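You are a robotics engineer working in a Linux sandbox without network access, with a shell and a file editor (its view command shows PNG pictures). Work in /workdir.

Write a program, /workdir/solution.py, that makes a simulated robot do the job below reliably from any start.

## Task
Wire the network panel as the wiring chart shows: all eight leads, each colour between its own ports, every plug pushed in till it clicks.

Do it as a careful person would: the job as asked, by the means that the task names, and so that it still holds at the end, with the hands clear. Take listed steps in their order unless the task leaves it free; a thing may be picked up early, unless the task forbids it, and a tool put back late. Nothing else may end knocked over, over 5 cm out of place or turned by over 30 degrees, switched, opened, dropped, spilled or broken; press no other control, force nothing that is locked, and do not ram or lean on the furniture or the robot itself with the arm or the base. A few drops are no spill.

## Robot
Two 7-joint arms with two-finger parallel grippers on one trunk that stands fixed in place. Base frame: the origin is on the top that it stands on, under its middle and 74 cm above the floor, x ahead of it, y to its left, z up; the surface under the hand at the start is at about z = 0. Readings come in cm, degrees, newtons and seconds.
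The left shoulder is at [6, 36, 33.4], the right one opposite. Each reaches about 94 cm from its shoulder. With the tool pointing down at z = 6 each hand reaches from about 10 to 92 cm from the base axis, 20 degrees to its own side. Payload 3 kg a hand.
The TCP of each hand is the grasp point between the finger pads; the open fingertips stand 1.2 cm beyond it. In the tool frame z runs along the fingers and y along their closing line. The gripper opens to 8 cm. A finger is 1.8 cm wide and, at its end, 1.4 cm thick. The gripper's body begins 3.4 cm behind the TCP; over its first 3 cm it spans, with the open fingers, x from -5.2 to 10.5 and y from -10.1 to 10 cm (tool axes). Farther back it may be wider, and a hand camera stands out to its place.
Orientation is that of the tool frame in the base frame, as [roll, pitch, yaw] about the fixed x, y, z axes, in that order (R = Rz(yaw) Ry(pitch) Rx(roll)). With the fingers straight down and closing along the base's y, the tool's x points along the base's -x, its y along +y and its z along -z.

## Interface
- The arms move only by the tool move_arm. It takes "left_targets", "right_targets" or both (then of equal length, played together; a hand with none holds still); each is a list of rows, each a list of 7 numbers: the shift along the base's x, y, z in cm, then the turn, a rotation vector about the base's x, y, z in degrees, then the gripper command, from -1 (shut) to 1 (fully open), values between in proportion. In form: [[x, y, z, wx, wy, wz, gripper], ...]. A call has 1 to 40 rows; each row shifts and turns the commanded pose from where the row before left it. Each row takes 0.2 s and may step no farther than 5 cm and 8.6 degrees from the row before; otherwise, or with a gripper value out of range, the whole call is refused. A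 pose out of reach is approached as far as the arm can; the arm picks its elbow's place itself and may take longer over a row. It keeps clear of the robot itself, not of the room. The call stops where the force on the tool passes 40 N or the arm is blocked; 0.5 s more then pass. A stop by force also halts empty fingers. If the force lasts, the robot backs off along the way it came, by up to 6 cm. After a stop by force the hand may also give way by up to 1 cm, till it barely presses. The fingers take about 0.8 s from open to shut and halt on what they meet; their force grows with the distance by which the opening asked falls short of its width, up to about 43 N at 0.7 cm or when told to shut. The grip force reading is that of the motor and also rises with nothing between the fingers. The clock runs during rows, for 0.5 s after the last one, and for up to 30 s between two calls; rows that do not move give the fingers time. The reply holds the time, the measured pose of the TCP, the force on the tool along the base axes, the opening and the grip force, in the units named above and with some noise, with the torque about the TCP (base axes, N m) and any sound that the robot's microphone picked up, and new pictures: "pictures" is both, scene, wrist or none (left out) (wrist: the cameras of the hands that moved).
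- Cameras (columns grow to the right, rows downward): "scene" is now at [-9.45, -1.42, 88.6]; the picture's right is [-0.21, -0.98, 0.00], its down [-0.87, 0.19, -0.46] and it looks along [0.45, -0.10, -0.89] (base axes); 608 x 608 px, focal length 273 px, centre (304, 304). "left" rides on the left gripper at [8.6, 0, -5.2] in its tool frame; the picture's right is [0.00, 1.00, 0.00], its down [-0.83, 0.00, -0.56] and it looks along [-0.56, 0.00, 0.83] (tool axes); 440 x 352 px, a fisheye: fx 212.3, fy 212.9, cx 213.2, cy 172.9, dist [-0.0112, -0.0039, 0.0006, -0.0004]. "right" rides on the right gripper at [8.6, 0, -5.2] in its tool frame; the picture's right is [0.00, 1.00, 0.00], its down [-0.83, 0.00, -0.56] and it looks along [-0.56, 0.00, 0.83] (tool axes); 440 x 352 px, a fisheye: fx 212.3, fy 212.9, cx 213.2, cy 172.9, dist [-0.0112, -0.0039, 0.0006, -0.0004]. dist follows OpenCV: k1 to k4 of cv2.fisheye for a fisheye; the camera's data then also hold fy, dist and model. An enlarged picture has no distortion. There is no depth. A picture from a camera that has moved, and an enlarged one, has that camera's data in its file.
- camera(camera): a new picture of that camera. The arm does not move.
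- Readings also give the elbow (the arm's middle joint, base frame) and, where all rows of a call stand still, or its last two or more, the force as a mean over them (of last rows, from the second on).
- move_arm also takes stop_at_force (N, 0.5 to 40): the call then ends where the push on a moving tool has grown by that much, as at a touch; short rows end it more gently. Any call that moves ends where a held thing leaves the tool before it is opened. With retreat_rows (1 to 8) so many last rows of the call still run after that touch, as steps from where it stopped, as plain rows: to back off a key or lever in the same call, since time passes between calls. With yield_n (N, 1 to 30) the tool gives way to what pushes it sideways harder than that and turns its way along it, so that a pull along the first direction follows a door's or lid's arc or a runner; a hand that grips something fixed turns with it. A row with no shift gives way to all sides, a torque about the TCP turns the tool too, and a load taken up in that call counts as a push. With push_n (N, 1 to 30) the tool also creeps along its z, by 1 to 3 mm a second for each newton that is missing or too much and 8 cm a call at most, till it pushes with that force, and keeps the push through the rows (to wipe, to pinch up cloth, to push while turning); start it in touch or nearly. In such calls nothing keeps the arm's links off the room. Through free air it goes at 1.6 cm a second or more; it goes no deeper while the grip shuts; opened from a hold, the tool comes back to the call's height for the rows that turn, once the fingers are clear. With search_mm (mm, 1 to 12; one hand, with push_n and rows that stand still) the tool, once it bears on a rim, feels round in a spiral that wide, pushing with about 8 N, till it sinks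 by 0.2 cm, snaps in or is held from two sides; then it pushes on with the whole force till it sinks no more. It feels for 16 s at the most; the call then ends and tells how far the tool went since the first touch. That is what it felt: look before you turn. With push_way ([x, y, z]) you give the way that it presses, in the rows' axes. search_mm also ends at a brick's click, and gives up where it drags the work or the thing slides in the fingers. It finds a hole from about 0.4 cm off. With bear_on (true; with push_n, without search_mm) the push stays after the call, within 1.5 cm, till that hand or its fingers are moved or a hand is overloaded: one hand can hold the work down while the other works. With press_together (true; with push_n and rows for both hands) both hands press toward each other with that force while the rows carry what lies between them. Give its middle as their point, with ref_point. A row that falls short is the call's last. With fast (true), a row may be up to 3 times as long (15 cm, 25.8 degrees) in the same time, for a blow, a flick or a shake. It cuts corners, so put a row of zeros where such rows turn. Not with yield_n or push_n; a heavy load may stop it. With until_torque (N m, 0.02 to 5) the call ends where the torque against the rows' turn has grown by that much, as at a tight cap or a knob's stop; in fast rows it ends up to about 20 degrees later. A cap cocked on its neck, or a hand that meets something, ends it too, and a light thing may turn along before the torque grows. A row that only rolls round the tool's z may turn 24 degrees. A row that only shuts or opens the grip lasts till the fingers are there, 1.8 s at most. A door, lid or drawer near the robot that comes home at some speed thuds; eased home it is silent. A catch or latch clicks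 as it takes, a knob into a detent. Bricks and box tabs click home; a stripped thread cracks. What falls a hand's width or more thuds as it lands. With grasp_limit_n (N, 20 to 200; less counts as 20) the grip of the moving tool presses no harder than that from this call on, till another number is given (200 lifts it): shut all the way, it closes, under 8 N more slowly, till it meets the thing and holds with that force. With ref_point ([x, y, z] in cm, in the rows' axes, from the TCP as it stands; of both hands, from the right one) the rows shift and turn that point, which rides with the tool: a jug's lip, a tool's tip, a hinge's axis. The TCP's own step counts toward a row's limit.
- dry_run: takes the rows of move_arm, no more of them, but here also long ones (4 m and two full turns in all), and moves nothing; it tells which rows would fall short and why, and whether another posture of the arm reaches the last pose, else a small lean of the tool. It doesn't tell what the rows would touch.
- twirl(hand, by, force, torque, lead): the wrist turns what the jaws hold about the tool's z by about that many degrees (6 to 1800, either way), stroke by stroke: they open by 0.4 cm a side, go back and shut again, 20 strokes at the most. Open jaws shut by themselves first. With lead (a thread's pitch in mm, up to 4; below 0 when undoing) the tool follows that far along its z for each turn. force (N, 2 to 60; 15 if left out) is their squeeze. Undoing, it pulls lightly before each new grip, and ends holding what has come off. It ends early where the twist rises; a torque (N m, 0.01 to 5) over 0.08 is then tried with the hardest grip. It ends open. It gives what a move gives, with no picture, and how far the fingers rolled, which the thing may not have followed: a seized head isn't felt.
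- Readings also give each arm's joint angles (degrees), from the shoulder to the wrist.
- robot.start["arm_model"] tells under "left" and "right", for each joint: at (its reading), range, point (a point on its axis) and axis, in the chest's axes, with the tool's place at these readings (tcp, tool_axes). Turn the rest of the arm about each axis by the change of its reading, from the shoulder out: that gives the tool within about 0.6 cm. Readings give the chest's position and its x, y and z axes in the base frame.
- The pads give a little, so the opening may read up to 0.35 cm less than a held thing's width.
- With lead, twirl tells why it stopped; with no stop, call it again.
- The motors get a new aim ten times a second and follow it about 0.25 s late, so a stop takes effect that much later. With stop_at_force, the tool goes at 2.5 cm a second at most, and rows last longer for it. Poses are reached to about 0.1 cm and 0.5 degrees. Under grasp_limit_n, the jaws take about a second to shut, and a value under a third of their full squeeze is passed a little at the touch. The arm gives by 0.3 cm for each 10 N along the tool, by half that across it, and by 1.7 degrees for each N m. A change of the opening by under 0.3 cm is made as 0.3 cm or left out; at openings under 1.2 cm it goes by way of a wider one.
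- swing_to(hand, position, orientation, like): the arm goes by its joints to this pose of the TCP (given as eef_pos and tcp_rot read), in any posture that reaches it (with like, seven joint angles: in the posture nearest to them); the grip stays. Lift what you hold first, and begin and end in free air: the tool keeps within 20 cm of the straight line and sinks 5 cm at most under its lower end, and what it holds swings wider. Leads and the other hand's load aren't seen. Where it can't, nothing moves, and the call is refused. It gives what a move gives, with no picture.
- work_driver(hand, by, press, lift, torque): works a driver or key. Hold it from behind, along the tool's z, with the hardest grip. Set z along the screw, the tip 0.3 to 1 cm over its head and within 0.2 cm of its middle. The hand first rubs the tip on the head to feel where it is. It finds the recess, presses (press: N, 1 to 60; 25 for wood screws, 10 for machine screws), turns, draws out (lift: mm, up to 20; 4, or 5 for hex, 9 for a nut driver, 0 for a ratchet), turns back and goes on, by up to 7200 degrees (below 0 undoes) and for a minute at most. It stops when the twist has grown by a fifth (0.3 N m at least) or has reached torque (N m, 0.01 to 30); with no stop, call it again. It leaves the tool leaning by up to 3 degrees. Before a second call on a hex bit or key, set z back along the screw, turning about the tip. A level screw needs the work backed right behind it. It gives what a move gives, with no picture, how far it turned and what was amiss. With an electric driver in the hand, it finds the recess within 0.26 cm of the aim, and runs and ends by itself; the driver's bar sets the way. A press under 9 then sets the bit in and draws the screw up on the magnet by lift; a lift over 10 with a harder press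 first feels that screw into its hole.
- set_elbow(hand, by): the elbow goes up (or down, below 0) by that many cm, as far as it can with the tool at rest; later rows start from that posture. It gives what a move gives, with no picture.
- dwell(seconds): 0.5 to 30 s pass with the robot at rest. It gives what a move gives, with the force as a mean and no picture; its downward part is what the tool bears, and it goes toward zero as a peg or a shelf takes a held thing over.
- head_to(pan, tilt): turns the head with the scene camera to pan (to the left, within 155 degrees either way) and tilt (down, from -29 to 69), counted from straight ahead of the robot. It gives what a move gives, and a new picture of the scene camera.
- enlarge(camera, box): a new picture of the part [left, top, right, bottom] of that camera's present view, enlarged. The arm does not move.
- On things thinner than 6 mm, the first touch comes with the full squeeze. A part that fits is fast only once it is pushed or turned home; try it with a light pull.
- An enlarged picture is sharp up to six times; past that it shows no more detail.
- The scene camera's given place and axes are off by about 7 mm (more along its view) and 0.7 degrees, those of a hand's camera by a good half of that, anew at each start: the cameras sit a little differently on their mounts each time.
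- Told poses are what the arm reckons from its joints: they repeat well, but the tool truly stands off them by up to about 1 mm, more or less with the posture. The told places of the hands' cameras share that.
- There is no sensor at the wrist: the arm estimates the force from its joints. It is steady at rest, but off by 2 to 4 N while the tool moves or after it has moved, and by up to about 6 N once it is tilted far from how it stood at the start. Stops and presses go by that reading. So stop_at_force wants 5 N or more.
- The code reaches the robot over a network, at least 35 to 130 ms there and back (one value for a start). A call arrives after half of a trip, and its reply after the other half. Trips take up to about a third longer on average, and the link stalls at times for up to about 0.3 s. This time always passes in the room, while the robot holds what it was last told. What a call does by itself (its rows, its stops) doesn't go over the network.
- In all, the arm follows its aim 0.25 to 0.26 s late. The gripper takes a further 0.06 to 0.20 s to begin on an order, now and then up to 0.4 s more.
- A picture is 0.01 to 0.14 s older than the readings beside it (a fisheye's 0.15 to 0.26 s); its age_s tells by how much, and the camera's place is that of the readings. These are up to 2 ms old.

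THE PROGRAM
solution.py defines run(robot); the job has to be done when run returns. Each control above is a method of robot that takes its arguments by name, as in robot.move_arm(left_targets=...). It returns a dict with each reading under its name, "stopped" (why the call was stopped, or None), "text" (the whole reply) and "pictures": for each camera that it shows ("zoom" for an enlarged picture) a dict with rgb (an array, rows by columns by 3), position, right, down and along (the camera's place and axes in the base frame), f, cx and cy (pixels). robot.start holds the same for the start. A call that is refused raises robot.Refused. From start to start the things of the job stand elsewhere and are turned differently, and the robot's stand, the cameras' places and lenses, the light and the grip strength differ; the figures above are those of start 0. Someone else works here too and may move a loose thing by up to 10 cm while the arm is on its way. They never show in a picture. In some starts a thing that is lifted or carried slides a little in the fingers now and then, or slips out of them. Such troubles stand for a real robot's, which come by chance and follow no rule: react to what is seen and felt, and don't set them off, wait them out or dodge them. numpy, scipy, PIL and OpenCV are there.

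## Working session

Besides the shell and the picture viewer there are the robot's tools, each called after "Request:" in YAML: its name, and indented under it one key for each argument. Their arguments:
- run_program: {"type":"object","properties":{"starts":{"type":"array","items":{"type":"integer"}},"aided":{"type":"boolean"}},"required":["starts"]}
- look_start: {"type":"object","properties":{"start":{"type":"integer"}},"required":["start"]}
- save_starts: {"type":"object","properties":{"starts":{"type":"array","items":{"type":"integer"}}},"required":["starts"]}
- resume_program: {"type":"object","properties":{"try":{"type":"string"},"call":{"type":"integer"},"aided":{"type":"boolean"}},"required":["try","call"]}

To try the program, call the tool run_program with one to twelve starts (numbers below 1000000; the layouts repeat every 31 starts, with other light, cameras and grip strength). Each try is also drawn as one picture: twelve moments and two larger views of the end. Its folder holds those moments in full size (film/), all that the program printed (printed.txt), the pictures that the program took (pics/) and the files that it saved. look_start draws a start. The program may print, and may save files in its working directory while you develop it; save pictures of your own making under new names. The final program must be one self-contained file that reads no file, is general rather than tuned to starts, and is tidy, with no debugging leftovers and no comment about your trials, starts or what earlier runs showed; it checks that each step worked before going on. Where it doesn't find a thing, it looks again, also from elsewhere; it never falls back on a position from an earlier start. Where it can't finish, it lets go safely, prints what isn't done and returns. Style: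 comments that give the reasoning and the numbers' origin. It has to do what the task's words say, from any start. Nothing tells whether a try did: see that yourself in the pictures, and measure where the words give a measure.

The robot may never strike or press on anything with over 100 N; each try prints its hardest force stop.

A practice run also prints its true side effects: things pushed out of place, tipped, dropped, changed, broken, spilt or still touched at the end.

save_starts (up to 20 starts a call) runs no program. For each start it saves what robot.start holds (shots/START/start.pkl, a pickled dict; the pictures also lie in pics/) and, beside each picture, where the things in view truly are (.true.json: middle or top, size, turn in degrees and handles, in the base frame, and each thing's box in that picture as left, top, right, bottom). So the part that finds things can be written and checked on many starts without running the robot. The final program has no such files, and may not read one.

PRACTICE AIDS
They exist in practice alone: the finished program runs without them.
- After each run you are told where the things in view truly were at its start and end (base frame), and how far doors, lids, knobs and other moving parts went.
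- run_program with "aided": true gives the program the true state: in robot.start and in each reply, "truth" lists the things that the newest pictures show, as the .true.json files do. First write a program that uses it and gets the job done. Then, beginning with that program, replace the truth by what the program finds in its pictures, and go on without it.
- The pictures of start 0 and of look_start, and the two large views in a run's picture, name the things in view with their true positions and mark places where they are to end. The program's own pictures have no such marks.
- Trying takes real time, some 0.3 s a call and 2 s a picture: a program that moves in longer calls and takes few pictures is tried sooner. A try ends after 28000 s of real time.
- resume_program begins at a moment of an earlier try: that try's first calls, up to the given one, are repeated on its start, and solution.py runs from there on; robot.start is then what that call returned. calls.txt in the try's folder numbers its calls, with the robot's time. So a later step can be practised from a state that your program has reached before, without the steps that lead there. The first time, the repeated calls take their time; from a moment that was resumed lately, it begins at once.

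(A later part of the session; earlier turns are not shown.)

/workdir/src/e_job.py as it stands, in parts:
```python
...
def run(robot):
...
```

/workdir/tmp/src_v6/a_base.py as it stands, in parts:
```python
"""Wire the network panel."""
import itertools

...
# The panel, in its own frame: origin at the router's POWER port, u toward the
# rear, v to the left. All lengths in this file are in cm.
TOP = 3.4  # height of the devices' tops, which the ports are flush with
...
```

```bash
cd /workdir; sed -n 1,420p src/e_job.py
```

```text
# ---------------------------------------------------------------- the hand's shape, and how it holds a plug

# Points on the hand behind its fingers, in the tool frame: the body's edges, the camera, the block opposite, the wrist.
HAND_POINTS = np.array(
    [(sign * x, y, z) for x, z in ((1.3, -3.4), (2, -4.5), (2.9, -10.5)) for sign in (1, -1) for y in range(-10, 11)]
    + [(x, y, z) for x, z in ((9.15, -4.85), (7.3, -6.1), (10.8, -6.8), (-5.2, -4.4)) for y in (-1.2, 0, 1.2)]
    + [about_z(a) @ [5, 0, z] for z in (-12, -19, -26) for a in range(0, 360, 45)])
# What a held plug's cord has to pass, as boxes (middle, half sizes): that block, the palm, the body.
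HAND_BOXES = np.array([[(-3.6, 0, -6.3), (1.6, 1.6, 1.9)], [(0, 0, -4), (1.4, 10, 0.6)], [(0, 0, -8), (2.3, 10, 3.5)]])
# The hand as balls (middle, radius), to keep it off the other one: body, wrist, block and camera, fingers.
HAND_BALLS = np.array([(0, y, -7, 3.6) for y in np.arange(-7.5, 8, 2.5)] + [(0, 0, z, 4.6) for z in range(-12, -28, -3)]
                      + [(x, 0, -6.5, 2) for x in (-3.5, 5, 9)] + [(0, y, -1, 2) for y in (-3, 0, 3)])

# A plug's frame in the tool frame. At 33 degrees to the fingers the cord misses the palm and the
# camera stays 1 cm above the panel; 2.05 cm behind the front face the fingertips stay 0.5 cm above it.
GRIP_ANGLE = 33
GRIP = Pose(np.zeros(3), turn([0, GRIP_ANGLE, 0])) @ Pose([-0.25, 0, 2.05], np.eye(3))


def backed(pose, distance):
    return pose.shifted(-distance * pose.R[:, 2])


def raised(pose, height):
    return pose.shifted(max(height - pose.p[2], 0) * UP)


def leaning(pose, lean):
    return Pose(pose.p, tool_frame(heading_of(camera_side(pose)), lean))


def halfway(hand, a, b):
    """A pose between two others that leads the wrist round the way its last joint allows."""
    middle = (a.p + b.p) / 2
    return Pose(middle, tool_frame(bearing(hand, middle) + SIDE[hand] * (wrist_turn(hand, a) + wrist_turn(hand, b)) / 2))


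def elbow_room(hand, tool):
    """How far the wrist stands out from the shoulder, seen from above. Under 29 cm the elbow cannot fold enough."""
    return np.linalg.norm((backed(tool, 20.7).p - SHOULDER[hand])[:2])


def with_elbow_room(hand, tool):
    """The pose itself or, close to the shoulder, one with the wrist pitched away from there."""
    poses = [Pose(tool.p + [pitch / 12, 0, 0], turn([0, pitch, 0]) @ tool.R) for pitch in range(0, 41, 10)]
    return next((pose for pose in poses if elbow_room(hand, pose) > 34), poses[-1])


def gap_between(tool, other):
    a, b = (pose.outward(HAND_BALLS[:, :3]) for pose in (tool, other))
    return (np.linalg.norm(a[:, None] - b, axis=2) - HAND_BALLS[:, 3] - HAND_BALLS[:, 3, None]).min()


def gripped_width(kind):
    return PLUGS[kind][0][1] - 0.08  # the pads give a little


def is_cord(width):
    return 0.15 < width < 0.65


def crowding(tool, cord):
    """How far the hand would push a cord aside to have 0.2 cm of room."""
    beyond = abs(tool.inward(cord)[:, None] - HAND_BOXES[:, 0]) - HAND_BOXES[:, 1]
    gaps = np.linalg.norm(np.maximum(beyond, 0), axis=2) + np.minimum(beyond.max(2), 0)
    return max(CORD / 2 + 0.2 - gaps.min(), 0)


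class Hold:
    """What a hand holds: a plug of some kind, or with none just any part of the lead."""

    def __init__(self, kind, width, grip=None, level=GRIP_ANGLE - 90, fit_to_plug=False):
        self.kind, self.width, self.fit_to_plug = kind, width, fit_to_plug
        self.grip = grip  # the plug's frame in the tool frame; None for one that was picked off the table
        self.level = level  # the hand's lean at which the plug lies level


def closing_lines(hand, kind, plug):
    """The lines along which the fingers can close on a hanging plug, each with the kind of hold that results."""
    lines = [unit(np.cross(plug.R[:, 2], about_z(SIDE[hand] * heading)[:, 0])) for heading in (90, 108, 126)]
    if kind == "power":
        return [(kind, line) for line in lines]
    axes = {"usb": plug.R[:, 1]} if kind == "usb" else {"lan": plug.R[:, 1], "lan across": plug.R[:, 0]}
    return [(held, axis if axis @ lines[1] > 0 else -axis) for held, axis in axes.items()]


def plan_grips(hand, kind, seen, cord, holder):
    """Ways to grip a hanging plug, best first: how awkward each is (up to about 1: not at all), the hand's path and its hold.

    The block behind the fingers would push the cord, and with it the plug, ahead of it. Rolled by some 16
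    degrees and coming in to one side, it passes beside the cord; the pads then right the plug.
    A hold at another angle or across is no use for plugging in, but lets the lead hang anew."""
    z, plans = seen.R[:, 2], []
    pivot = Pose([0, 0, -1.75], np.eye(3))  # the pads' middle; the plug gives way to them by a millimetre or two
    for (held, y), flatter in itertools.product(closing_lines(hand, kind, seen), (0, 15, 30)):
        plug, outward = Pose(seen.p, np.column_stack([np.cross(y, z), y, z])), unit(np.cross(UP, y))
        hold = Hold(held, gripped_width(held), Pose(np.zeros(3), turn([0, flatter, 0])) @ GRIP,
                    GRIP_ANGLE + flatter - 90, fit_to_plug=held == kind and not flatter)
        rolled = []
        for roll in range(-20, 21, 4) if hold.fit_to_plug else (-16, 0, 16):
            tool = plug @ pivot.nudged([-0.1, 0, 0.15, roll, 0, 0]) @ pivot.inverse() @ hold.grip.inverse()
            # Turned, leaning or rolled much farther than this, the arm meets the other one, the chart or the table.
            excess = [abs(wrap(SIDE[hand] * heading_of(outward) - 108)) - 32,
                      abs(np.degrees(np.arcsin(-tool.R[:, 2] @ outward)) - 42) - 22,
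                      abs(np.degrees(np.arcsin(tool.R[2, 1]))) - 25, 8 * (4 - gap_between(tool, holder))]
            cost = (np.maximum(excess, 0) ** 2).sum() / 12 ** 2 + (roll / 23) ** 4 + 2 * crowding(tool, cord) ** 2
            cost += 0.25 * abs(outward[0]) + 4 * (not hold.fit_to_plug) + flatter / 30
            for entry in (-2.2, 0, 2.2):
                aside = tool.shifted(entry * y)
                ahead = max(crowding(aside.shifted(short * outward), cord) for short in (0, 1.5, 3))
                rolled.append((cost + 2 * ahead + 0.02 * abs(entry), [aside.shifted(6 * outward), aside, tool], hold))
        plans.append(min(rolled, key=lambda plan: plan[0]))
    return sorted(plans, key=lambda plan: plan[0])


# ---------------------------------------------------------------- the job

# The chart, in the order of work. At a front port the hand's camera comes down on
# the rear port behind it, so each front port is filled before the one behind.
CHART = [("white", "THERMOSTAT USB", "ROUTER USB"), ("green", "ROUTER LAN 2", "LOCK HUB LAN"),
         ("yellow", "MODEM LAN", "ROUTER WAN"), ("blue", "ROUTER LAN 1", "DOORBELL LAN"),
         ("black", "SUPPLY B", "ROUTER POWER"), ("black", "SUPPLY C", "LOCK HUB POWER"),
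         ("black", "SUPPLY A", "MODEM POWER"), ("black", "SUPPLY D", "DOORBELL POWER")]

PARK = {h: Pose([46, 52 * SIDE[h], 32], tool_frame(90 * SIDE[h])) for h in HANDS}  # out of the scene camera's way
TRAVEL = CHART_HEIGHT + 3.5  # above this height the fingers clear the chart
OVER_CORDS = 10  # a tip that high over the panel clears the arches of the leads that are plugged in
CARRY = 42  # and so does a lead that hangs from this height
# The height at which a plug hangs for each hand to take it. The stage lies
# close before the left shoulder: that arm has room well below it or well above it.
HANG = {"left": 6, "right": 16}
# From where each hand looks at that plug: its swing round the stage and its lean.
STATIONS = {"left": ((10, 20), (-40, 20), (-30, 42)), "right": ((-40, 22), (40, 22), (25, 42))}
MOST_TROUBLES, MOST_ROUNDS = 10, 3  # for each lead
MOST_SECONDS = 5000  # six times what the job takes


class Trouble(Exception):
    """A step did not work; what to do next follows from what the hands still hold."""


class Wiring:
    """Wires one lead after the other.

    A plug lying on the table can only be gripped from above, which is of no use for plugging
    it in. So one hand lifts the lead, the other takes the plug that then hangs down, and the
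    first lets go and takes its own plug as that hangs in turn. Each then plugs in its end."""

    def __init__(self, robot):
        self.rig = Rig(robot)
        self.random = np.random.default_rng(0)  # so that no try merely repeats one that failed
        self.panel = {}  # the panel's frame as each hand measures it
        self.holds, self.seated, self.pops = {}, set(), 0
        self.shunned = []  # where plugs lie from which their lead hung badly
        self.reach_on = dict.fromkeys(HANDS, 0.0)  # how much farther than seen each hand has to go for a hanging plug

    def go(self, paths, step=4.5, gently=False):
        if not self.rig.move(paths, step, gently):
            raise Trouble(self.rig.reply["stopped"] or "a hand fell short of its aim")

    def park(self, hands):
        """Backs empty hands off whatever they were at and takes them out of the way."""
        rig, paths = self.rig, {}
        for hand in hands:
            if not rig.is_at(hand, PARK[hand]):
                clear = backed(rig.pose(hand), 9 if rig.pose(hand).p[2] < TRAVEL else 0)
                if min(gap_between(pose, rig.pose(OTHER[hand])) for pose in (clear, raised(clear, TRAVEL))) < 0.5:
                    clear = rig.pose(hand).shifted([0, 14 * SIDE[hand], 1.5])  # out from under the other hand
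                above = raised(clear, TRAVEL).shifted([0, 7 * SIDE[hand] * (OTHER[hand] in self.holds), 0])
                paths[hand] = [clear, above, halfway(hand, above, PARK[hand]), PARK[hand]]
        if paths and not rig.move(paths):
            for hand in paths:  # a swing has to begin in free air
                rig.move({hand: [raised(rig.pose(hand), TRAVEL)]})
        for hand in hands:
            if rig.is_contorted(hand) or not rig.is_at(hand, PARK[hand]):
                rig.swing(hand, PARK[hand])

    # ------------------------------------------------------------ getting to know the place

    def survey(self):
        """Finds panel and chart, and calibrates the three cameras on the panel's ports."""
        rig = self.rig
        self.park(HANDS)
        for _ in range(3):
            rough = find_panel(rig.look("scene", [35, 0, 0], 55))
            if rough is None:
                continue
            close = self.look_at_panel(rough)
            _, seen, agreeing = adjust([close], rough)
            if agreeing >= 8 and all(self.calibrate(hand, seen) for hand in HANDS):
                break
        else:
            raise Trouble("the panel was not found")
        panel = self.panel["left"]
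        rig.gains["scene"] = rig.gains["scene"] * colour_gains([close], seen)
        error = close.told.inverse() @ panel @ seen.inverse() @ close.camera
        rig.camera_error["scene"] = np.append(error.p, turn_between(np.eye(3), error.R))
        self.table, self.bare = panel.p[2] - TOP, (self.look_at_panel(panel), panel)
        self.panel_offsets = {hand: panel.inverse() @ self.panel[hand] for hand in HANDS}
        self.chart = self.look_for_chart()
        if self.chart is None:
            raise Trouble("the chart was not found")

    def calibrate(self, hand, rough):
        rig, s, views = self.rig, SIDE[hand], []
        # Headings and leans far apart tell the camera's error from the panel's place.
        for heading, lean, u, v, distance in [(150, -15, 8, 0, 25), (90, -5, 6, 8, 22), (0, 15, 6, 9, 21),
                                              (0, -22, 6, 0, 26), (0, 15, 6, -9, 21)]:
            point = rough.outward([u, s * v, 0])
            rig.move({hand: [rig.aimed_at(hand, point, distance, rough.R @ tool_frame(s * heading, lean))]})
            views.append(rig.look(hand, point, 13))
        self.park([hand])
        error, panel, agreeing = adjust(views, rough)
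        if agreeing < 25:  # the five views show about 55
            return False
        rig.camera_error[hand], self.panel[hand] = error, panel
        rig.gains[hand] = rig.gains[hand] * colour_gains(views, panel)
        return True

    def look_at_panel(self, panel):
        return self.rig.look("scene", panel.outward([5, 0, 0]), 25)

    def look_for_chart(self):
        return find_chart(self.rig.look("scene", self.panel["left"].outward([22, 0, -TOP]), 38), self.panel["left"])

    def follow_panel(self):
        """Keeps track of the panel, which lies loose; returns the view that shows it, or None."""
        view = self.look_at_panel(self.panel["left"])
        now = refind_panel(view, self.panel["left"], *self.bare)
        rough = None if now else find_panel(self.rig.look("scene", [35, 0, 0], 55))
        if rough:
            rough.p[2] = self.table + TOP
            view = self.look_at_panel(rough)
            now = refind_panel(view, rough, *self.bare)
        if now:
            self.panel = {hand: now @ self.panel_offsets[hand] for hand in HANDS}
            return view
        return None

    def inspect(self):
        """Checks that no plug has been pulled out again, which the microphone hears as a pop."""
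        self.park(HANDS)
        view, popped = self.follow_panel(), self.rig.heard("pop") > self.pops
        self.chart, self.pops = self.look_for_chart() or self.chart, self.rig.heard("pop")
        for name in sorted(self.seated) if view else ():
            if emptiness(view, self.panel["left"], *self.bare, name) > (0.55 if popped else 0.85):
                print(f"the plug has come out of {name}")
                self.seated.remove(name)

    def ground(self, points, margin):
        """The height of the table, panel, plugged-in plugs, chart or wall under these points, or within `margin` of them."""
        u, v, _ = np.moveaxis(self.panel["left"].inward(points), -1, 0)
        height = np.where((abs(u - 4.5) < 10 + margin) & (abs(v) < 19 + margin), TOP, 0)
        for name in self.seated:
            near = np.hypot(u - PORTS[name][0], v - PORTS[name][1]) < 0.75 + margin
            height = np.where(near, TOP + BODY_LENGTH + BOOT_LENGTH, height)
        behind, across, _ = np.moveaxis(self.chart.inward(points), -1, 0)
        sheet = np.minimum((behind + margin) * np.tan(np.radians(CHART_SLOPE)), CHART_HEIGHT)
        height = np.maximum(height, np.where(abs(across) < CHART_HALF_WIDTH + margin, sheet, 0))
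        # The table reaches 70 cm ahead and 21 cm beyond the chart's foot at least; then a wall may rise.
        return np.where(points[..., 0] + margin > max(70, self.chart.p[0] + 21), 100, height)

    def is_clear(self, tool, margin):
        points = tool.outward(HAND_POINTS)
        return (points[:, 2] > self.ground(points, margin) + 0.3).all()

    # ------------------------------------------------------------ picking a lead off the table

    def spots(self, view, kind, middle, half, per_cm):
        """Plugs of the lead's colour (with no kind: stretches of its cord) on the free table around a point."""
        frame = Pose([*middle[:2], self.table + (0.6 if kind else 0.25)], np.eye(3))
        grid = level_grid(frame, (-half - 3, half + 3), (-half - 3, half + 3), per_cm)
        # A place counts where neither it nor the line of sight to it meets the panel or the chart.
        toward = (view.camera.p - grid) / (view.camera.p[2] - grid[..., 2:])
        free = np.all([self.ground(grid + height * toward, 0.5) <= height for height in (0, 2.5, 6, 12, 24)], axis=0)
        inner = (abs(grid - frame.p).max(2) < half) & (abs(grid[..., 1] - self.bare[1].p[1]) < 58)  # the table is 130 wide
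        return lying_spots(view, self.colour, kind, grid, free & inner & view.holds(view.project(grid), 25))

    def from_above(self, spot, kind, lean, skew):
        """The hand's pose that grips at a spot. Beside a plug the fingertips stay over any cord that lies there."""
        a = np.radians(abs(lean))
        gap = 0.45 if kind and not lean else 0.2
        height = self.table + gap + 1.2 * np.cos(a) + 0.9 * np.sin(a)
        return Pose([*spot.p[:2], height], tool_frame(heading_of(spot.R[:, 0]) + skew, lean))

    def approach(self, hand, tool):
        above = raised(leaning(tool, 0), TRAVEL)
        return [halfway(hand, self.rig.aim[hand], above), above, raised(tool, 10)]

    def way_to(self, spot, kind, skews):
        """A hand that can grip at this spot, with its lean and its skew to the lead; or None.

        Upright, a hand reaches neither near its shoulder nor near the chart. Skewed, it keeps
        off the headings that its last joint can't take, and the pads then turn the plug."""
        if any(np.linalg.norm(spot.p[:2] - place) < 1.5 for place in self.failed):
            return None
        hands = sorted(HANDS, key=lambda h: -SIDE[h] * (spot.p[1] - self.panel[h].p[1]))
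        for hand, skew, lean in itertools.product(hands, skews, (0, -25, 25)):
            tool = self.from_above(spot, kind, lean, skew)
            if (-15 < wrist_turn(hand, tool) < 285 and elbow_room(hand, tool) > 32 and self.is_clear(tool, 1.0)
                    and self.rig.reaches({hand: self.approach(hand, tool) + [tool]})):
                return hand, lean, skew
        return None

    def grip_lying(self, spot, kind, hand, lean, skew):
        """Looks again from close by, where a lead that was moved meanwhile is missed, and grips."""
        rig = self.rig
        self.failed.append(spot.p[:2])  # until it has worked
        rig.opening[hand] = (gripped_width(kind) + 1.2 if kind else 1.8) + 0.04 * abs(skew)
        self.go({hand: self.approach(hand, self.from_above(spot, kind, lean, skew))})
        view, period = rig.look(hand, spot.p, 7), 360 if kind else 180

        def turned(other):
            return wrap(heading_of(other.R[:, 0]) - heading_of(spot.R[:, 0]), period)
        found = [(score - 0.05 * np.linalg.norm(other.p - spot.p), other)
                 for score, _, other in self.spots(view, kind, spot.p, 3.5, 10) if score > 0.5 and abs(turned(other)) < 50]
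        if not found:
            raise Trouble("it does not lie where it seemed to")
        closer = max(found, key=lambda f: f[0])[1]
        tool = self.from_above(Pose(closer.p, about_z(turned(closer)) @ spot.R), kind, lean, skew)
        if not self.is_clear(tool, 0.5):
            raise Trouble("there is no room to grip it")
        self.go({hand: [raised(tool, 9), raised(tool, 4.2)]})
        rig.move({hand: [tool]}, step=0.25, stop_at_force=10)  # slowly, since a stop takes effect 0.25 s late
        if rig.pose(hand).p[2] > tool.p[2] + 1.3:  # any less, and the lead may lie as high, on another
            raise Trouble("the fingers came down on something")
        width = rig.grip(hand, 0)
        held = kind and min((k for k in PLUGS if k.startswith(kind)), key=lambda k: abs(gripped_width(k) - width))
        if kind and abs(gripped_width(held) - width) > 0.2:
            held = None  # a plug that is wedged askew can still be laid down anew
        if not is_cord(width) and not 0.9 < width < 2.1:  # anything between is two cords
            raise Trouble(f"the fingers closed to {width} cm")
        self.holds[hand] = Hold(held, width, level=lean)
        self.failed.clear()

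    def pick(self):
        """Grips a plug of the lead or, where none can be gripped, its cord."""
        rig, kind, panel = self.rig, KIND[self.colour], self.panel["left"]
        self.park(HANDS)
        middles = [np.array([40, panel.p[1] + 35 * side, 0]) for side in (1, -1)]
        views = [(rig.look("scene", middle, 29), middle) for middle in middles]
        plugs = [found for view, middle in views for found in self.spots(view, kind, middle, 30, 6)]
        least = max([0.5] + [0.7 * score for score, _, _ in plugs])

        def plug_merit(found):
            # By preference a plug with room beside it; the far one, from which the lead peels
            # off toward the robot; and one on the left, which clears the ground under the stage.
            score, crowded, spot = found
            shunned = any(np.linalg.norm(spot.p - place) < 10 for place in self.shunned)
            return score - 0.6 * crowded + 0.008 * spot.p[0] + 0.003 * spot.p[1] - 0.5 * shunned
        plugs = [spot for score, _, spot in sorted(plugs, key=plug_merit, reverse=True) if score >= least]
        for skews, spot in itertools.product([(0,), (15, -15, 30, -30)], plugs):
            way = self.way_to(spot, kind, skews)
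            if way:
                return self.grip_lying(spot, kind, *way)

        def cord_merit(found):  # a clear stretch close to a plug is surest to belong to the loose lead
            score, crowded, spot = found
            return score - crowded - 0.03 * min([15] + [abs(np.linalg.norm(spot.p - plug.p) - 7) for plug in plugs])
        cords = [found for view, middle in views for found in self.spots(view, None, middle, 30, 6)]
        for _, _, spot in sorted(cords, key=cord_merit, reverse=True)[:12]:
            for either_way in (spot, spot.nudged([0, 0, 0, 0, 0, 180])):
                way = self.way_to(either_way, None, (0,))
                if way:
                    return self.grip_lying(either_way, None, *way)
        self.failed.clear()
        raise Trouble("no part of the lead lies where it can be gripped")

    def lift(self, hand):
        """Lifts the lead till it hangs free."""
        rig, hold = self.rig, self.holds[hand]
        now = rig.pose(hand)
        top = raised(leaning(now, 12 if hold.grip or now.p[2] > 8 else 0), CARRY)
        paths = [[raised(now, 8), raised(now, 20), top]]
        if hold.grip is None and now.p[2] < 8:
            # With the plug's tip turned up, a lead that lies across this one slides off it.
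            # Drawn back as it rises, it peels off the table instead of dragging over the others.
            tipped = leaning(now, max(hold.level - 35, -35))
            paths = [[raised(now, 5), raised(pose, 13).shifted(2 * back), raised(pose, 30).shifted(6 * back), top.shifted(8 * back)]
                     for back in (-camera_side(now) * (hold.kind is not None), 0) for pose in (tipped, now)] + paths
        path = next((path for path in paths if rig.reaches({hand: path})), paths[-1])
        if not rig.move({hand: path}, gently=True) and rig.reply["stopped"]:
            raise Trouble(rig.reply["stopped"])
        if rig.is_contorted(hand) or not rig.is_at(hand, path[-1]):
            upright = Pose(top.p, tool_frame(90 * SIDE[hand], 12))
            rig.swing(hand, upright if 34 < elbow_room(hand, upright) < 68 else raised(PARK[hand], CARRY))

    def lay_out(self, hand):
        """Lays the held lead down beside the panel, drawn out to its length: a slack cord would stay standing in an arch."""
        rig, s, level = self.rig, SIDE[hand], max(self.holds[hand].level, -40)
        start = np.array([40, self.panel[hand].p[1] + 27 * s, self.table])
        for heading in s * np.linspace(self.random.uniform(42, 58), 75, 4):  # outward as far as the chart demands
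            path = [Pose(start + about_z(heading) @ [on, 0, height], tool_frame(heading, share * level))
                    for on, height, share in ((0, 36, 0), (0, 31, 0), (14, 21, 0.5), (23, 8, 1), (27, 3.2, 1))]
            if all(self.is_clear(pose, 2) for pose in path):
                break
        self.lift(hand)
        self.go({hand: [halfway(hand, rig.aim[hand], raised(path[0], CARRY))] + path[:2]}, gently=True)
        self.go({hand: path[2:]}, step=2.5)
        del self.holds[hand]
        rig.grip(hand, 3)

    # ------------------------------------------------------------ changing hands

    def set_stage(self, jitter):
        """Leads change hands left of the panel, where one that falls lands on the table; the right arm reaches y = 31."""
        corner = self.chart.outward([0, CHART_HALF_WIDTH, 0])
        self.stage = np.array([min(45, corner[0] + 1), min(self.panel["left"].p[1] + 35, 31), self.table])
        self.stage += jitter * self.random.uniform([-3, -2, 0], [0.5, 1, 2.5])

    def staged(self, hand, outward, height, lean, swing=0):
        """A pose at the stage, that far out on the hand's own side, with its camera facing outward."""
        heading = 90 * SIDE[hand] + swing
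        return Pose(self.stage + about_z(heading) @ [outward, 0, height], tool_frame(heading, lean))

    def dangling(self, hand, swing=0):
        """The pose from which the lead's free plug hangs over the stage, with the whole lead swung round by that much.
```

```bash
cd /workdir; sed -n 420,800p src/e_job.py
```

```text
        The cord arches out of the held plug and hangs 5 to 7 cm beside it."""
        hold = self.holds[hand]
        outward, drop, lean = (5.2, 20.8, 49 + hold.level) if hold.grip else (6.5, 24, max(15 + hold.level, 0))
        return self.staged(hand, outward, HANG[OTHER[hand]] + drop, lean, swing)

    def swinging(self, hand, before, after):
        return [self.dangling(hand, swing) for swing in np.linspace(before, after, 2 + abs(after - before) // 30)]

    def shake(self, holder):
        """Makes the hanging plug follow a swing of the lead: at rest, it stays as it was till it is tugged."""
        pose = self.rig.aim[holder]
        self.go({holder: [pose.shifted(2 * UP), pose]})

    def dangle(self, holder, swing):
        """Lets the lead hang over the stage, and brings the other hand near."""
        rig, hand = self.rig, OTHER[holder]
        paths = {holder: self.swinging(holder, 0, swing)}
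        rig.opening[hand] = 8
        if np.linalg.norm((rig.pose(hand).p - self.stage)[:2]) > 16:
            ready = self.staged(hand, 17, 30, 15)
            paths[hand] = [halfway(hand, rig.aim[hand], ready), ready]
            if not rig.is_at(holder, paths[holder][0], 15, 80) or rig.is_contorted(holder):
                self.lift(holder)
                high = leaning(paths[holder][0], 12).shifted((17 - HANG[hand]) * UP)
                paths[holder][:0] = [halfway(holder, rig.aim[holder], high), high]
        self.go(paths, gently=True)
        if swing:
            self.shake(holder)

    def station(self, hand, swing, lean):
        """A pose from which to look at the hanging plug, clear of the other hand. Closer than 24 cm the hand meets the cord."""
        R, point = tool_frame(90 * SIDE[hand] + swing, lean), self.stage + (HANG[hand] + 5) * UP
        poses = [self.rig.aimed_at(hand, point, distance, R) for distance in range(24, 36)]
        return next((pose for pose in poses if gap_between(pose, self.rig.aim[OTHER[hand]]) > 3.5), poses[-1])

    def see_hanging(self, hand):
        """The frame of the plug that hangs over the stage, and the course of its cord."""
        rig, kind = self.rig, KIND[self.colour]
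        middle, doubtful = self.stage + (HANG[hand] + 3) * UP, []
        for again in range(3):
            rig.call("dwell", seconds=2)  # the views agree only once the plug has stopped swinging
            sights = []
            for swing, lean in STATIONS[hand]:
                rig.move({hand: [self.station(hand, swing + again * self.random.uniform(-3, 3), lean)]})
                sights.append(Sight(rig.look(hand, middle + 2 * UP, 10), self.colour, kind))
            for located in locate_plugs(sights, middle):
                fits = [fit_plug(sights, located.nudged([0, 0, 0, 0, 0, twist]))
                        for twist in ((0,) if kind == "power" else range(0, 180, 30))]
                plug, body, _, moved = max(fits, key=lambda fit: fit[1] + fit[2])
                # A plug at rest fits to 0.55 or more, anything else to 0.35 at most. Against
                # a poor background a plug fits less well, but then in the same place twice.
                if body > 0.5 and moved < 0.1 or body > 0.4 and any(np.linalg.norm(plug.p - p) < 0.25 for p in doubtful):
                    return plug, trace_cord(sights, plug)
                if body > 0.4:
                    doubtful.append(plug.p)
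                    break
        raise Trouble("no plug was seen hanging still")

    def best_swing(self, hand, plug, cord, swing):
        """The swing of the lead at which its plug is best to be gripped; a change has to be worth another look."""
        def cost(other):
            turned = Pose(self.stage, about_z(other - swing)) @ Pose(-self.stage, np.eye(3))
            holder = self.dangling(OTHER[hand], other)
            awkward = plan_grips(hand, self.seats[hand][0], turned @ plug, turned.outward(cord), holder)[0][0]
            return awkward + 0.6 * (other != swing) + abs(other - swing) / 120 + abs(other) / 180
        if cost(swing) < 1.2:
            return swing
        for other in sorted(range(-60, 61, 15), key=cost):
            if other == swing or self.rig.reaches({OTHER[hand]: self.swinging(OTHER[hand], swing, other)}):
                return other

    def take_hanging(self, hand):
        """Lets the other hand dangle the lead over the stage, and grips the plug that hangs down."""
        rig, holder, kind = self.rig, OTHER[hand], self.seats[hand][0]
        # The two plugs of a lead at rest face the same way: to be gripped by other sides, one has to be swung round.
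        swing = 60 * SIDE[holder] * ((self.holds[holder].kind == "lan across") != (kind == "lan across"))
        self.dangle(holder, swing)
        plug, cord = self.see_hanging(hand)
        better = self.best_swing(hand, plug, cord, swing)
        if better != swing:
            self.go({holder: self.swinging(holder, swing, better)}, step=2, gently=True)
            self.shake(holder)
            plug, cord = self.see_hanging(hand)
        rise, path, hold = self.choose_grip(hand, plug, cord)
        if rise > 0.3:
            self.go({holder: [rig.aim[holder].shifted(rise * UP)] * 8}, step=1, gently=True)
        self.go({hand: path[:1]})
        self.go({hand: path[1:] + path[-1:]}, step=1.7)
        hold.width = rig.grip(hand, 0)
        if abs(hold.width - gripped_width(hold.kind)) > 0.12:
            rig.grip(hand, 8)
            self.go({hand: path[1::-1]}, step=3)
            raise Trouble(f"the fingers closed to {hold.width} cm")
        self.holds[hand] = hold
        self.go(self.pairing(hand, path[-1], rig.aim[holder]))
        if not hold.fit_to_plug:
            raise Trouble("the plug could only be gripped askew")
        try:
            self.check_grip(hand, 0.68)
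        finally:
            short_by = hold.grip.inward([0, 0, 0])[0] - GRIP.inward([0, 0, 0])[0]
            self.reach_on[hand] = np.clip(self.reach_on[hand] + 0.35 * short_by, -0.15, 0.45)

    def pairing(self, hand, taking, holding):
        """The paths that bring both hands side by side, from where one has just taken the hanging plug."""
        holder = OTHER[hand]
        low = self.staged(hand, 6, min(taking.p[2] + 6, 24), 30)
        aside = self.dangling(holder).shifted([0, 4 * SIDE[holder], 0])  # swung round, it overhangs the other wrist
        aside.p[2] = holding.p[2] - 1
        return {hand: [taking.shifted(UP), low, self.staged(hand, 7, 26, 20)],
                holder: [aside, aside, self.staged(holder, 7, 26, 20)]}

    def choose_grip(self, hand, plug, cord):
        """The best grip that the arms can make: how far the lead has to be raised for it, the hand's path and its hold."""
        holder = self.rig.aim[OTHER[hand]]
        for awkward, path, hold in plan_grips(hand, self.seats[hand][0], plug, cord, holder):
            on = (path[-1] @ hold.grip).R[:, 0] * -self.reach_on[hand]
            least = max(HANG[hand] - 3 - path[-1].outward(HAND_POINTS)[:, 2].min(), 0)  # the hand reaches far below a tilted plug
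            for rise in least + np.arange(5) if awkward < 14 else ():
                poses, up = [pose.shifted(on + rise * UP) for pose in path], holder.shifted(rise * UP)
                if all(self.is_clear(pose, 0.5) for pose in poses):
                    after = self.pairing(hand, poses[-1], up)
                    if self.rig.reaches({hand: poses + after[hand], OTHER[hand]: [up] * len(poses) + after[OTHER[hand]]}):
                        return rise, poses, hold
                    break
        raise Trouble("the plug hangs so that it cannot be gripped")

    def check_grip(self, hand, least, slack=0.0):
        """Measures how the plug sits in the fingers, where it may have slid; returns how well it was seen."""
        hold, tool = self.holds[hand], self.rig.pose(hand)
        view = self.rig.look(hand, (tool @ GRIP).outward([0, 0, -1.1]), 3.4)
        plug, quality = fit_held(Sight(view, self.colour, hold.kind), tool @ GRIP)  # about 0.8; under 0.65 where the plug has swivelled
        hold.grip = tool.inverse() @ plug
        off_axis, _, behind = hold.grip.inward([0, 0, 0])
        # The fingertips, 1.5 cm below the TCP, must stay over the panel till the plug is home.
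        # Held by its very end or edge, a plug swivels in the fingers under the push.
        beyond = [1.6 + behind, -2.85 - behind, -0.4 - off_axis, off_axis - (0.75 if hold.kind == "power" else 0.95)]
        if quality < least or max(beyond) > slack:
            hold.fit_to_plug = False
            raise Trouble("the plug sits badly in the fingers")
        return quality

    def hand_over(self, hand):
        """Leaves the lead to the other hand, letting go where the plug has hardly any way to fall."""
        rig, holder = self.rig, OTHER[hand]
        rig.move({hand: [raised(rig.pose(hand), 24), self.staged(hand, 7, 26, 20), self.staged(hand, 4, HANG[hand] + 4, 40)],
                  holder: [raised(rig.pose(holder), 24), self.staged(holder, 7, 26, 20), self.dangling(holder)]})
        del self.holds[hand]  # also where an arm got stuck: only an empty one can be swung out of that
        rig.grip(hand, 8)
        self.go({hand: [self.staged(hand, 13, HANG[hand] + 8, 35)]})

    # ------------------------------------------------------------ plugging in

    def choose_seat(self, hand, port):
        """How the hand is to hold its plug, and its heading at the port. Close to the chart it turns outward."""
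        kind, s = PORTS[port][2], SIDE[hand]
        ways = {"usb": [(kind, 0)], "lan": [(kind, 0), ("lan across", 90 * s)], "power": [(kind, 0), (kind, 55 * s)]}
        ways, frame = ways[kind][:2 if PORTS[port][0] else 1], port_frame(self.panel[hand], port)
        return next((way for way in ways if self.is_clear(frame @ Pose(np.zeros(3), tool_frame(way[1])) @ GRIP.inverse(), 1.0)), ways[-1])

    def seat(self, hand):
        """The frame of the hand's plug when it is home."""
        return port_frame(self.panel[hand], self.ports[hand]) @ Pose(np.zeros(3), tool_frame(self.seats[hand][1]))

    def over_port(self, hand, height, tilt=0):
        """The hand's pose that has its plug's tip that high over the port, tilted about the tip."""
        hold = self.holds[hand]
        tip = Pose([0, 0, PLUGS[hold.kind][1][2]], np.eye(3))
        return self.seat(hand).nudged([0, 0, -height, 0, tilt, 0]) @ tip.inverse() @ hold.grip.inverse()

    def depth(self, hand):
        return self.over_port(hand, 0).p[2] - self.rig.pose(hand).p[2]

    def waiting(self, hand):
        """Where a hand waits with its end of the lead, 15 cm from the other's port. The cord's 26 cm let it stay over the arches."""
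        panel = self.panel[hand]
        point = self.seat(OTHER[hand]).p + panel.R @ [0, 15 * SIDE[hand], OVER_CORDS + 3]
        return with_elbow_room(hand, Pose(point, panel.R @ tool_frame(90 * SIDE[hand], 20)))

    def carrying(self, hand):
        """The paths that take one hand over its port, with the other beside it."""
        hover, wait = self.over_port(hand, 4), self.waiting(OTHER[hand])
        high = with_elbow_room(hand, Pose(hover.p + 13 * UP, tool_frame(90 * SIDE[hand], 20)))
        return {hand: [high, self.over_port(hand, OVER_CORDS + 1), hover],
                OTHER[hand]: [wait.shifted(7 * UP), wait.shifted(2 * UP), wait]}

    def first_to_plug(self):
        """Front ports come first, and of two in a row the outer: there the arm has least room to wait.

        Where the hands have swapped ports, the inner one comes first, so that the arms never cross."""
        u, v = ({hand: PORTS[self.ports[hand]][k] for hand in HANDS} for k in (0, 1))
        order = sorted(HANDS, key=lambda h: (u[h], -abs(v[h])) if v["left"] > v["right"] else abs(v[h]))
        return next((hand for hand in order if self.rig.reaches(self.carrying(hand))), order[0])

    def aim_at_port(self, hand):
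        """Corrects the panel's frame by where the hand's camera sees the port: a pull on a lead can shift the panel."""
        panel, port = self.panel[hand], self.seat(hand).p
        view = self.rig.look(hand, port, 3.5)
        pixel = find_port(view, panel, self.ports[hand], 1.0)
        if pixel is not None:
            ray = view.ray(pixel)
            self.panel[hand] = panel.shifted(view.camera.p + ray * (port[2] - view.camera.p[2]) / ray[2] - port)
        elif self.follow_panel() and np.linalg.norm(self.seat(hand).p - port) > 0.5:
            raise Trouble("the panel has moved")

    def plug_in(self, hand):
        rig, length = self.rig, PLUGS[self.holds[hand].kind][1][2]
        quality, depths = 0, {}
        # A plug jams when it leans by over 2 degrees, and its lean in the fingers is what the camera sees least
        # well. The closer the tilt that is tried comes to the right one, the deeper the plug gets.
        for _ in range(6):
            deepest = max(depths, key=depths.get, default=0)
            tilt = min((t for t in range(-9, 10, 3) if t not in depths), key=lambda t: (abs(t - deepest), abs(t)))
            quality = self.check_grip(hand, max(quality - 0.12, 0.66), slack=0.15)  # two looks differ by that much
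            self.aim_at_port(hand)
            self.go({hand: [self.over_port(hand, 1.2, tilt), self.over_port(hand, 0.25, tilt)]}, step=1.5)
            snaps = rig.heard("snap")
            rig.press(hand, -UP, 20, 8, yield_n=3)  # yielding, the tip follows the port's chamfer
            if rig.heard("snap") == snaps and self.depth(hand) < 0.4:
                rig.press(hand, -UP, 20, 4, search_mm=4)
            if rig.heard("snap") == snaps and self.depth(hand) > 0.2:
                rig.press(hand, -UP, 28, 8, yield_n=3)
            depths[tilt] = self.depth(hand)
            if rig.heard("snap") > snaps and depths[tilt] > length - 0.5:
                self.seated.add(self.ports[hand])
                return self.let_go(hand)
            self.go({hand: [rig.pose(hand).shifted(2 * UP), self.over_port(hand, 4)]}, step=1.2)
        self.holds[hand].fit_to_plug = False
        raise Trouble(f"the plug did not click into {self.ports[hand]}")

    def let_go(self, hand):
        self.rig.grip(hand, self.holds.pop(hand).width + 0.7)  # the next plug may stand 3.4 cm away
        # Straight up at first, or a finger rakes that plug's cord. The press has left the commanded pose 1.2 cm deep.
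        self.rig.move({hand: [self.rig.pose(hand).shifted(2.8 * UP)]})
        self.park([hand])

    def unplug(self, hand):
        """Takes the plugged-in end out again, so that the lead can hang and its other end be gripped anew."""
        rig, other, kind = self.rig, OTHER[hand], self.seats[hand][0]
        tool = self.seat(hand) @ GRIP.inverse()
        self.park([h for h in HANDS if h not in self.holds])
        rig.opening[hand] = gripped_width(kind) + 0.9
        above = raised(backed(tool, 9), TRAVEL)
        path = [PARK[hand], halfway(hand, PARK[hand], above), above, backed(tool, 9), backed(tool, 3)]
        escort = {other: [raised(rig.pose(other), TOP + OVER_CORDS + 3), self.waiting(other)]} if other in self.holds else {}
        self.go({hand: path, **escort})
        self.go({hand: [tool]}, step=1)
        width = rig.grip(hand, 0)
        self.seated.discard(self.ports[hand])
        if abs(width - gripped_width(kind)) > 0.2:
            raise Trouble(f"there is no plug in {self.ports[hand]}")
        self.holds[hand], self.pops = Hold(kind, width, GRIP, fit_to_plug=True), self.pops + 1
        self.go({hand: [tool.shifted(3 * UP)]}, step=0.7)

    # ------------------------------------------------------------ one lead, and all

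    def next_step(self):
        to_plug = [hand for hand in HANDS if self.ports[hand] not in self.seated]
        unfit = [hand for hand, hold in self.holds.items() if not hold.fit_to_plug]
        if len(to_plug) == 1:
            hand = to_plug[0]
            if hand in self.holds and hand not in unfit:
                high = self.over_port(hand, OVER_CORDS)
                self.go({hand: [raised(self.rig.pose(hand), high.p[2]), high, self.over_port(hand, 4)]}, step=3)
                self.plug_in(hand)
            else:
                self.unplug(OTHER[hand])
        elif len(self.holds) == 2 and unfit:
            self.hand_over(min(unfit, key=lambda h: self.holds[h].kind is not None))
        elif len(self.holds) == 2:
            for hand in HANDS:
                self.rig.raise_elbow(hand)
            hand = self.first_to_plug()
            self.go(self.carrying(hand))
            self.plug_in(hand)
        elif self.holds:
            (holder, hold), = self.holds.items()
            if hold.kind:
                self.take_hanging(OTHER[holder])
            else:
                self.lay_out(holder)
        else:
            self.pick()

    def recover(self, trouble):
        """After trouble: notes what has slipped out of the fingers, and clears away the hands that hold nothing."""
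        rig = self.rig
        print(f"{self.colour} lead: {trouble}")
        rig.call("dwell", seconds=0.8)  # for the fingers to shut
        for hand, hold in list(self.holds.items()):
            if is_cord(rig.width(hand)):
                self.holds[hand] = Hold(None, rig.width(hand), level=0)
            elif abs(rig.width(hand) - hold.width) > 0.35:
                del self.holds[hand]
        empty = [hand for hand in HANDS if hand not in self.holds]
        for hand in empty:
            if rig.opening[hand] == 0:
                rig.grip(hand, rig.width(hand) + 1.3)
        self.park(empty)
        self.follow_panel()
        self.set_stage(jitter=1)

    def put_down(self):
        """Empties the hands without letting the lead fall."""
        if self.seated.intersection(self.ports.values()):
            for hand in list(self.holds):
                self.let_go(hand)
        if len(self.holds) == 2:
            self.hand_over(min(HANDS, key=lambda h: self.holds[h].fit_to_plug))
        for hand in list(self.holds):
            self.park([OTHER[hand]])
            self.lay_out(hand)
            self.shunned.append(self.rig.pose(hand).p)

    def give_up(self):
        """Empties the hands in any case: if the lead cannot be laid out, it is lowered where it is."""
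        try:
            self.put_down()
        except Trouble as trouble:
            self.recover(trouble)
        if self.holds:
            poses = {hand: self.rig.pose(hand) for hand in self.holds}
            drop = min(pose.p[2] - 5 - self.ground(pose.p, 10) for pose in poses.values())
            self.rig.move({hand: [pose.shifted(-max(drop, 0) * UP)] for hand, pose in poses.items()}, stop_at_force=10)
        for hand in list(self.holds):
            self.let_go(hand)

    def has_time(self):
        return self.rig.reply["clock"] < MOST_SECONDS

    def wire(self, colour, *ports):
        """Plugs in both ends of a lead, or gives up; the hands end empty."""
        self.colour, self.failed = colour, []
        # Each hand takes the port on its side, unless that lies too close to its shoulder.
        for order in (-1, 1):
            self.ports = dict(zip(HANDS, sorted(ports, key=lambda name: order * PORTS[name][1])))
            self.seats = {hand: self.choose_seat(hand, self.ports[hand]) for hand in HANDS}
            if all(elbow_room(hand, self.seat(hand) @ GRIP.inverse()) > 30.5 for hand in HANDS if not self.seats[hand][1]):
                break
        self.set_stage(jitter=0)
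        troubles = when_picked = 0
        while not self.seated.issuperset(ports) and troubles < MOST_TROUBLES and self.has_time():
            if not self.holds:
                when_picked = troubles
            try:
                if troubles - when_picked >= 4:  # better begun afresh
                    self.put_down()
                else:
                    self.next_step()
            except Trouble as trouble:
                troubles += 1
                self.recover(trouble)
        self.give_up()

    def wire_all(self):
        rounds = dict.fromkeys(CHART, 0)
        while self.has_time():
            to_do = [lead for lead in CHART if not self.seated.issuperset(lead[1:]) and rounds[lead] < MOST_ROUNDS]
            if not to_do:
                break
            rounds[to_do[0]] += 1
            self.wire(*to_do[0])
            self.inspect()


def run(robot):
    job = Wiring(robot)
    try:
        job.survey()
        job.wire_all()
    except Trouble as trouble:
        print(trouble)
    missing = [name for name in PORTS if name not in job.seated]
    print("not plugged in: " + ", ".join(missing) if missing else "all eight leads are plugged in")
```

```bash
cd /workdir; python - <<'E'
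import re
p='src/a_base.py'; s=open(p).read()
s=s.replace('"""Wire the network panel."""\n','''"""Wires the network panel as its chart shows.

The scene camera finds the panel, whose ports then serve to calibrate all three cameras. Each
lead in turn is picked off the table and handed over in the air till either hand holds one of
its plugs by the sides; each plug is pressed into its port till it is heard to click. Every
grip is checked by its width and by a look, and a step that fails is tried anew from whatever
the hands then hold.

Lengths are in cm, angles in degrees. The sizes of panel, plugs, chart and hand are
measured from the cameras' pictures; where things stand is found anew in each run.
"""
''')
s=s.replace("rear, v to the left. All lengths in this file are in cm.","rear, v to the left.")
open(p,'w').write(s)
p='src/e_job.py'; s=open(p).read()
s=s.replace("# so that no try merely repeats one that failed","# so that no attempt merely repeats one that failed")
open(p,'w').write(s)
E
./mk; cp -r src tmp/src_v7; head -20 solution.py; sed -n 1,60p src/x9.py
```

```text
"""Wires the network panel as its chart shows.

The scene camera finds the panel, whose ports then serve to calibrate all three cameras. Each
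lead in turn is picked off the table and handed over in the air till either hand holds one of
its plugs by the sides; each plug is pressed into its port till it is heard to click. Every
grip is checked by its width and by a look, and a step that fails is tried anew from whatever
the hands then hold.

Lengths are in cm, angles in degrees. The sizes of panel, plugs, chart and hand are
measured from the cameras' pictures; where things stand is found anew in each run.
"""
import itertools

import cv2
import numpy as np
from scipy.optimize import least_squares
from scipy.spatial.transform import Rotation

HANDS = ("left", "right")
SIDE = {"left": 1, "right": -1}


# ======== development only
import pickle, time, traceback, sys
LOG = []
def flat(o):
    if isinstance(o, (View, Pose)): return {'_': type(o).__name__, **{k: flat(v) for k, v in o.__dict__.items()}}
    if isinstance(o, dict): return {k: flat(v) for k, v in o.items()}
    if isinstance(o, (list, tuple)): return [flat(v) for v in o]
    return o
def dgrip(g):
    t = g.inward([0,0,0]); return f"a{np.degrees(np.arctan2(g.R[0,2], g.R[2,2])):.1f} tcp{t.round(2)}"
def descr(p):
    z=p.R[:,2]; return f"{p.p.round(1)} ax{np.degrees(z[:2]).round(0)} hd{heading_of(p.R[:,0]):.0f}"
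JOB = []
def P(*a): print(f"[{JOB[0].rig.reply['clock']:.0f}s c{JOB[0].rig.n}]", *a)
_call = Rig.call
def call(self, control, **a):
    was = np.round(self.reply[a['hand'] + '_joint angles']).astype(int) if 'hand' in a else 0
    self.n = getattr(self, 'n', 0) + 1; t = time.time(); r = _call(self, control, **a)
    self.spent = getattr(self, 'spent', {}); self.spent[control] = round(self.spent.get(control, 0) + time.time() - t)
    if control == 'swing_to': P('swing', a['hand'], was, np.round(r[a['hand'] + '_joint angles']).astype(int))
    if control == 'set_elbow': P('elbow', a['hand'], was, np.round(r[a['hand'] + '_joint angles']).astype(int), (self.pose(a['hand']).p - self.aim[a['hand']].p).round(2), r['text'].splitlines()[0][:80])
    for l in r['text'].splitlines():
        if l.startswith('heard') and 'snap' not in l: P(l)
    if control != 'dry_run' and r['stopped'] and 'sank' not in r['stopped']: P('STOP', r['stopped'][:110])
    return r
Rig.call = call
_reaches = Rig.reaches
def reaches(self, paths):
    ok = _reaches(self, paths)
    if not ok and sys._getframe(1).f_code.co_name != 'way_to': P('no reach', sys._getframe(1).f_code.co_name, {h: p[-1].p.round(0).tolist() for h, p in paths.items()}, ' '.join(l for l in self.reply['text'].splitlines() if 'short' in l)[:300] if sys._getframe(1).f_code.co_name == 'choose_grip' else '')
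    return ok
Rig.reaches = reaches
_move = Rig.move
def move(self, paths, *a, **k):
    ok = _move(self, paths, *a, **k)
    if not ok:
        P('  text:', ' | '.join(l for l in self.reply['text'].splitlines() if not l.startswith(('left_', 'right_', 'clock', 'chest', 'head', 'stop', 'heard')) and 'allow' not in l)[:250])
        for h, p in paths.items(): P('short', sys._getframe(2 if sys._getframe(1).f_code.co_name == 'go' else 1).f_code.co_name, h, p[-1].p.round(1), (self.pose(h).p - p[-1].p).round(1), turn_between(p[-1].R, self.pose(h).R).round(0), np.round(self.reply['left_joint angles']).astype(int), np.round(self.reply['right_joint angles']).astype(int))
    return ok
Rig.move = move
_look = Rig.look
def look(self, name, point, radius):
    v = _look(self, name, point, radius); j = JOB[0]
    LOG.append(dict(tag=sys._getframe(1).f_code.co_name, name=name, view=v, point=np.array(point), n=self.n, colour=getattr(j, 'colour', None),
                    tool=self.pose(name) if name != 'scene' else None, truth=self.reply.get('truth'), fits=[]))
    return v
Rig.look = look
_fit = fit_plug
def fit_plug(sights, guess, *a, **k):
    r = _fit(sights, guess, *a, **k); LOG[-1]['fits'].append((sights[0].kind, guess, *r)); return r
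_press = Rig.press
def press(self, hand, way, force, rows, **o):
    n = self.heard('snap'); _press(self, hand, way, force, rows, **o); j = JOB[0]
    e = j.seat(hand).inverse() @ self.pose(hand) @ j.holds[hand].grip
    P('   press', force, 'search' if 'search_mm' in o else '', 'off', e.p[:2].round(2), 'depth', round(j.depth(hand), 2), turn_between(np.eye(3), e.R).round(1), 'SNAP' if self.heard('snap') > n else '')
Rig.press = press
def wrapm(name, after):
    f = getattr(Wiring, name)
```

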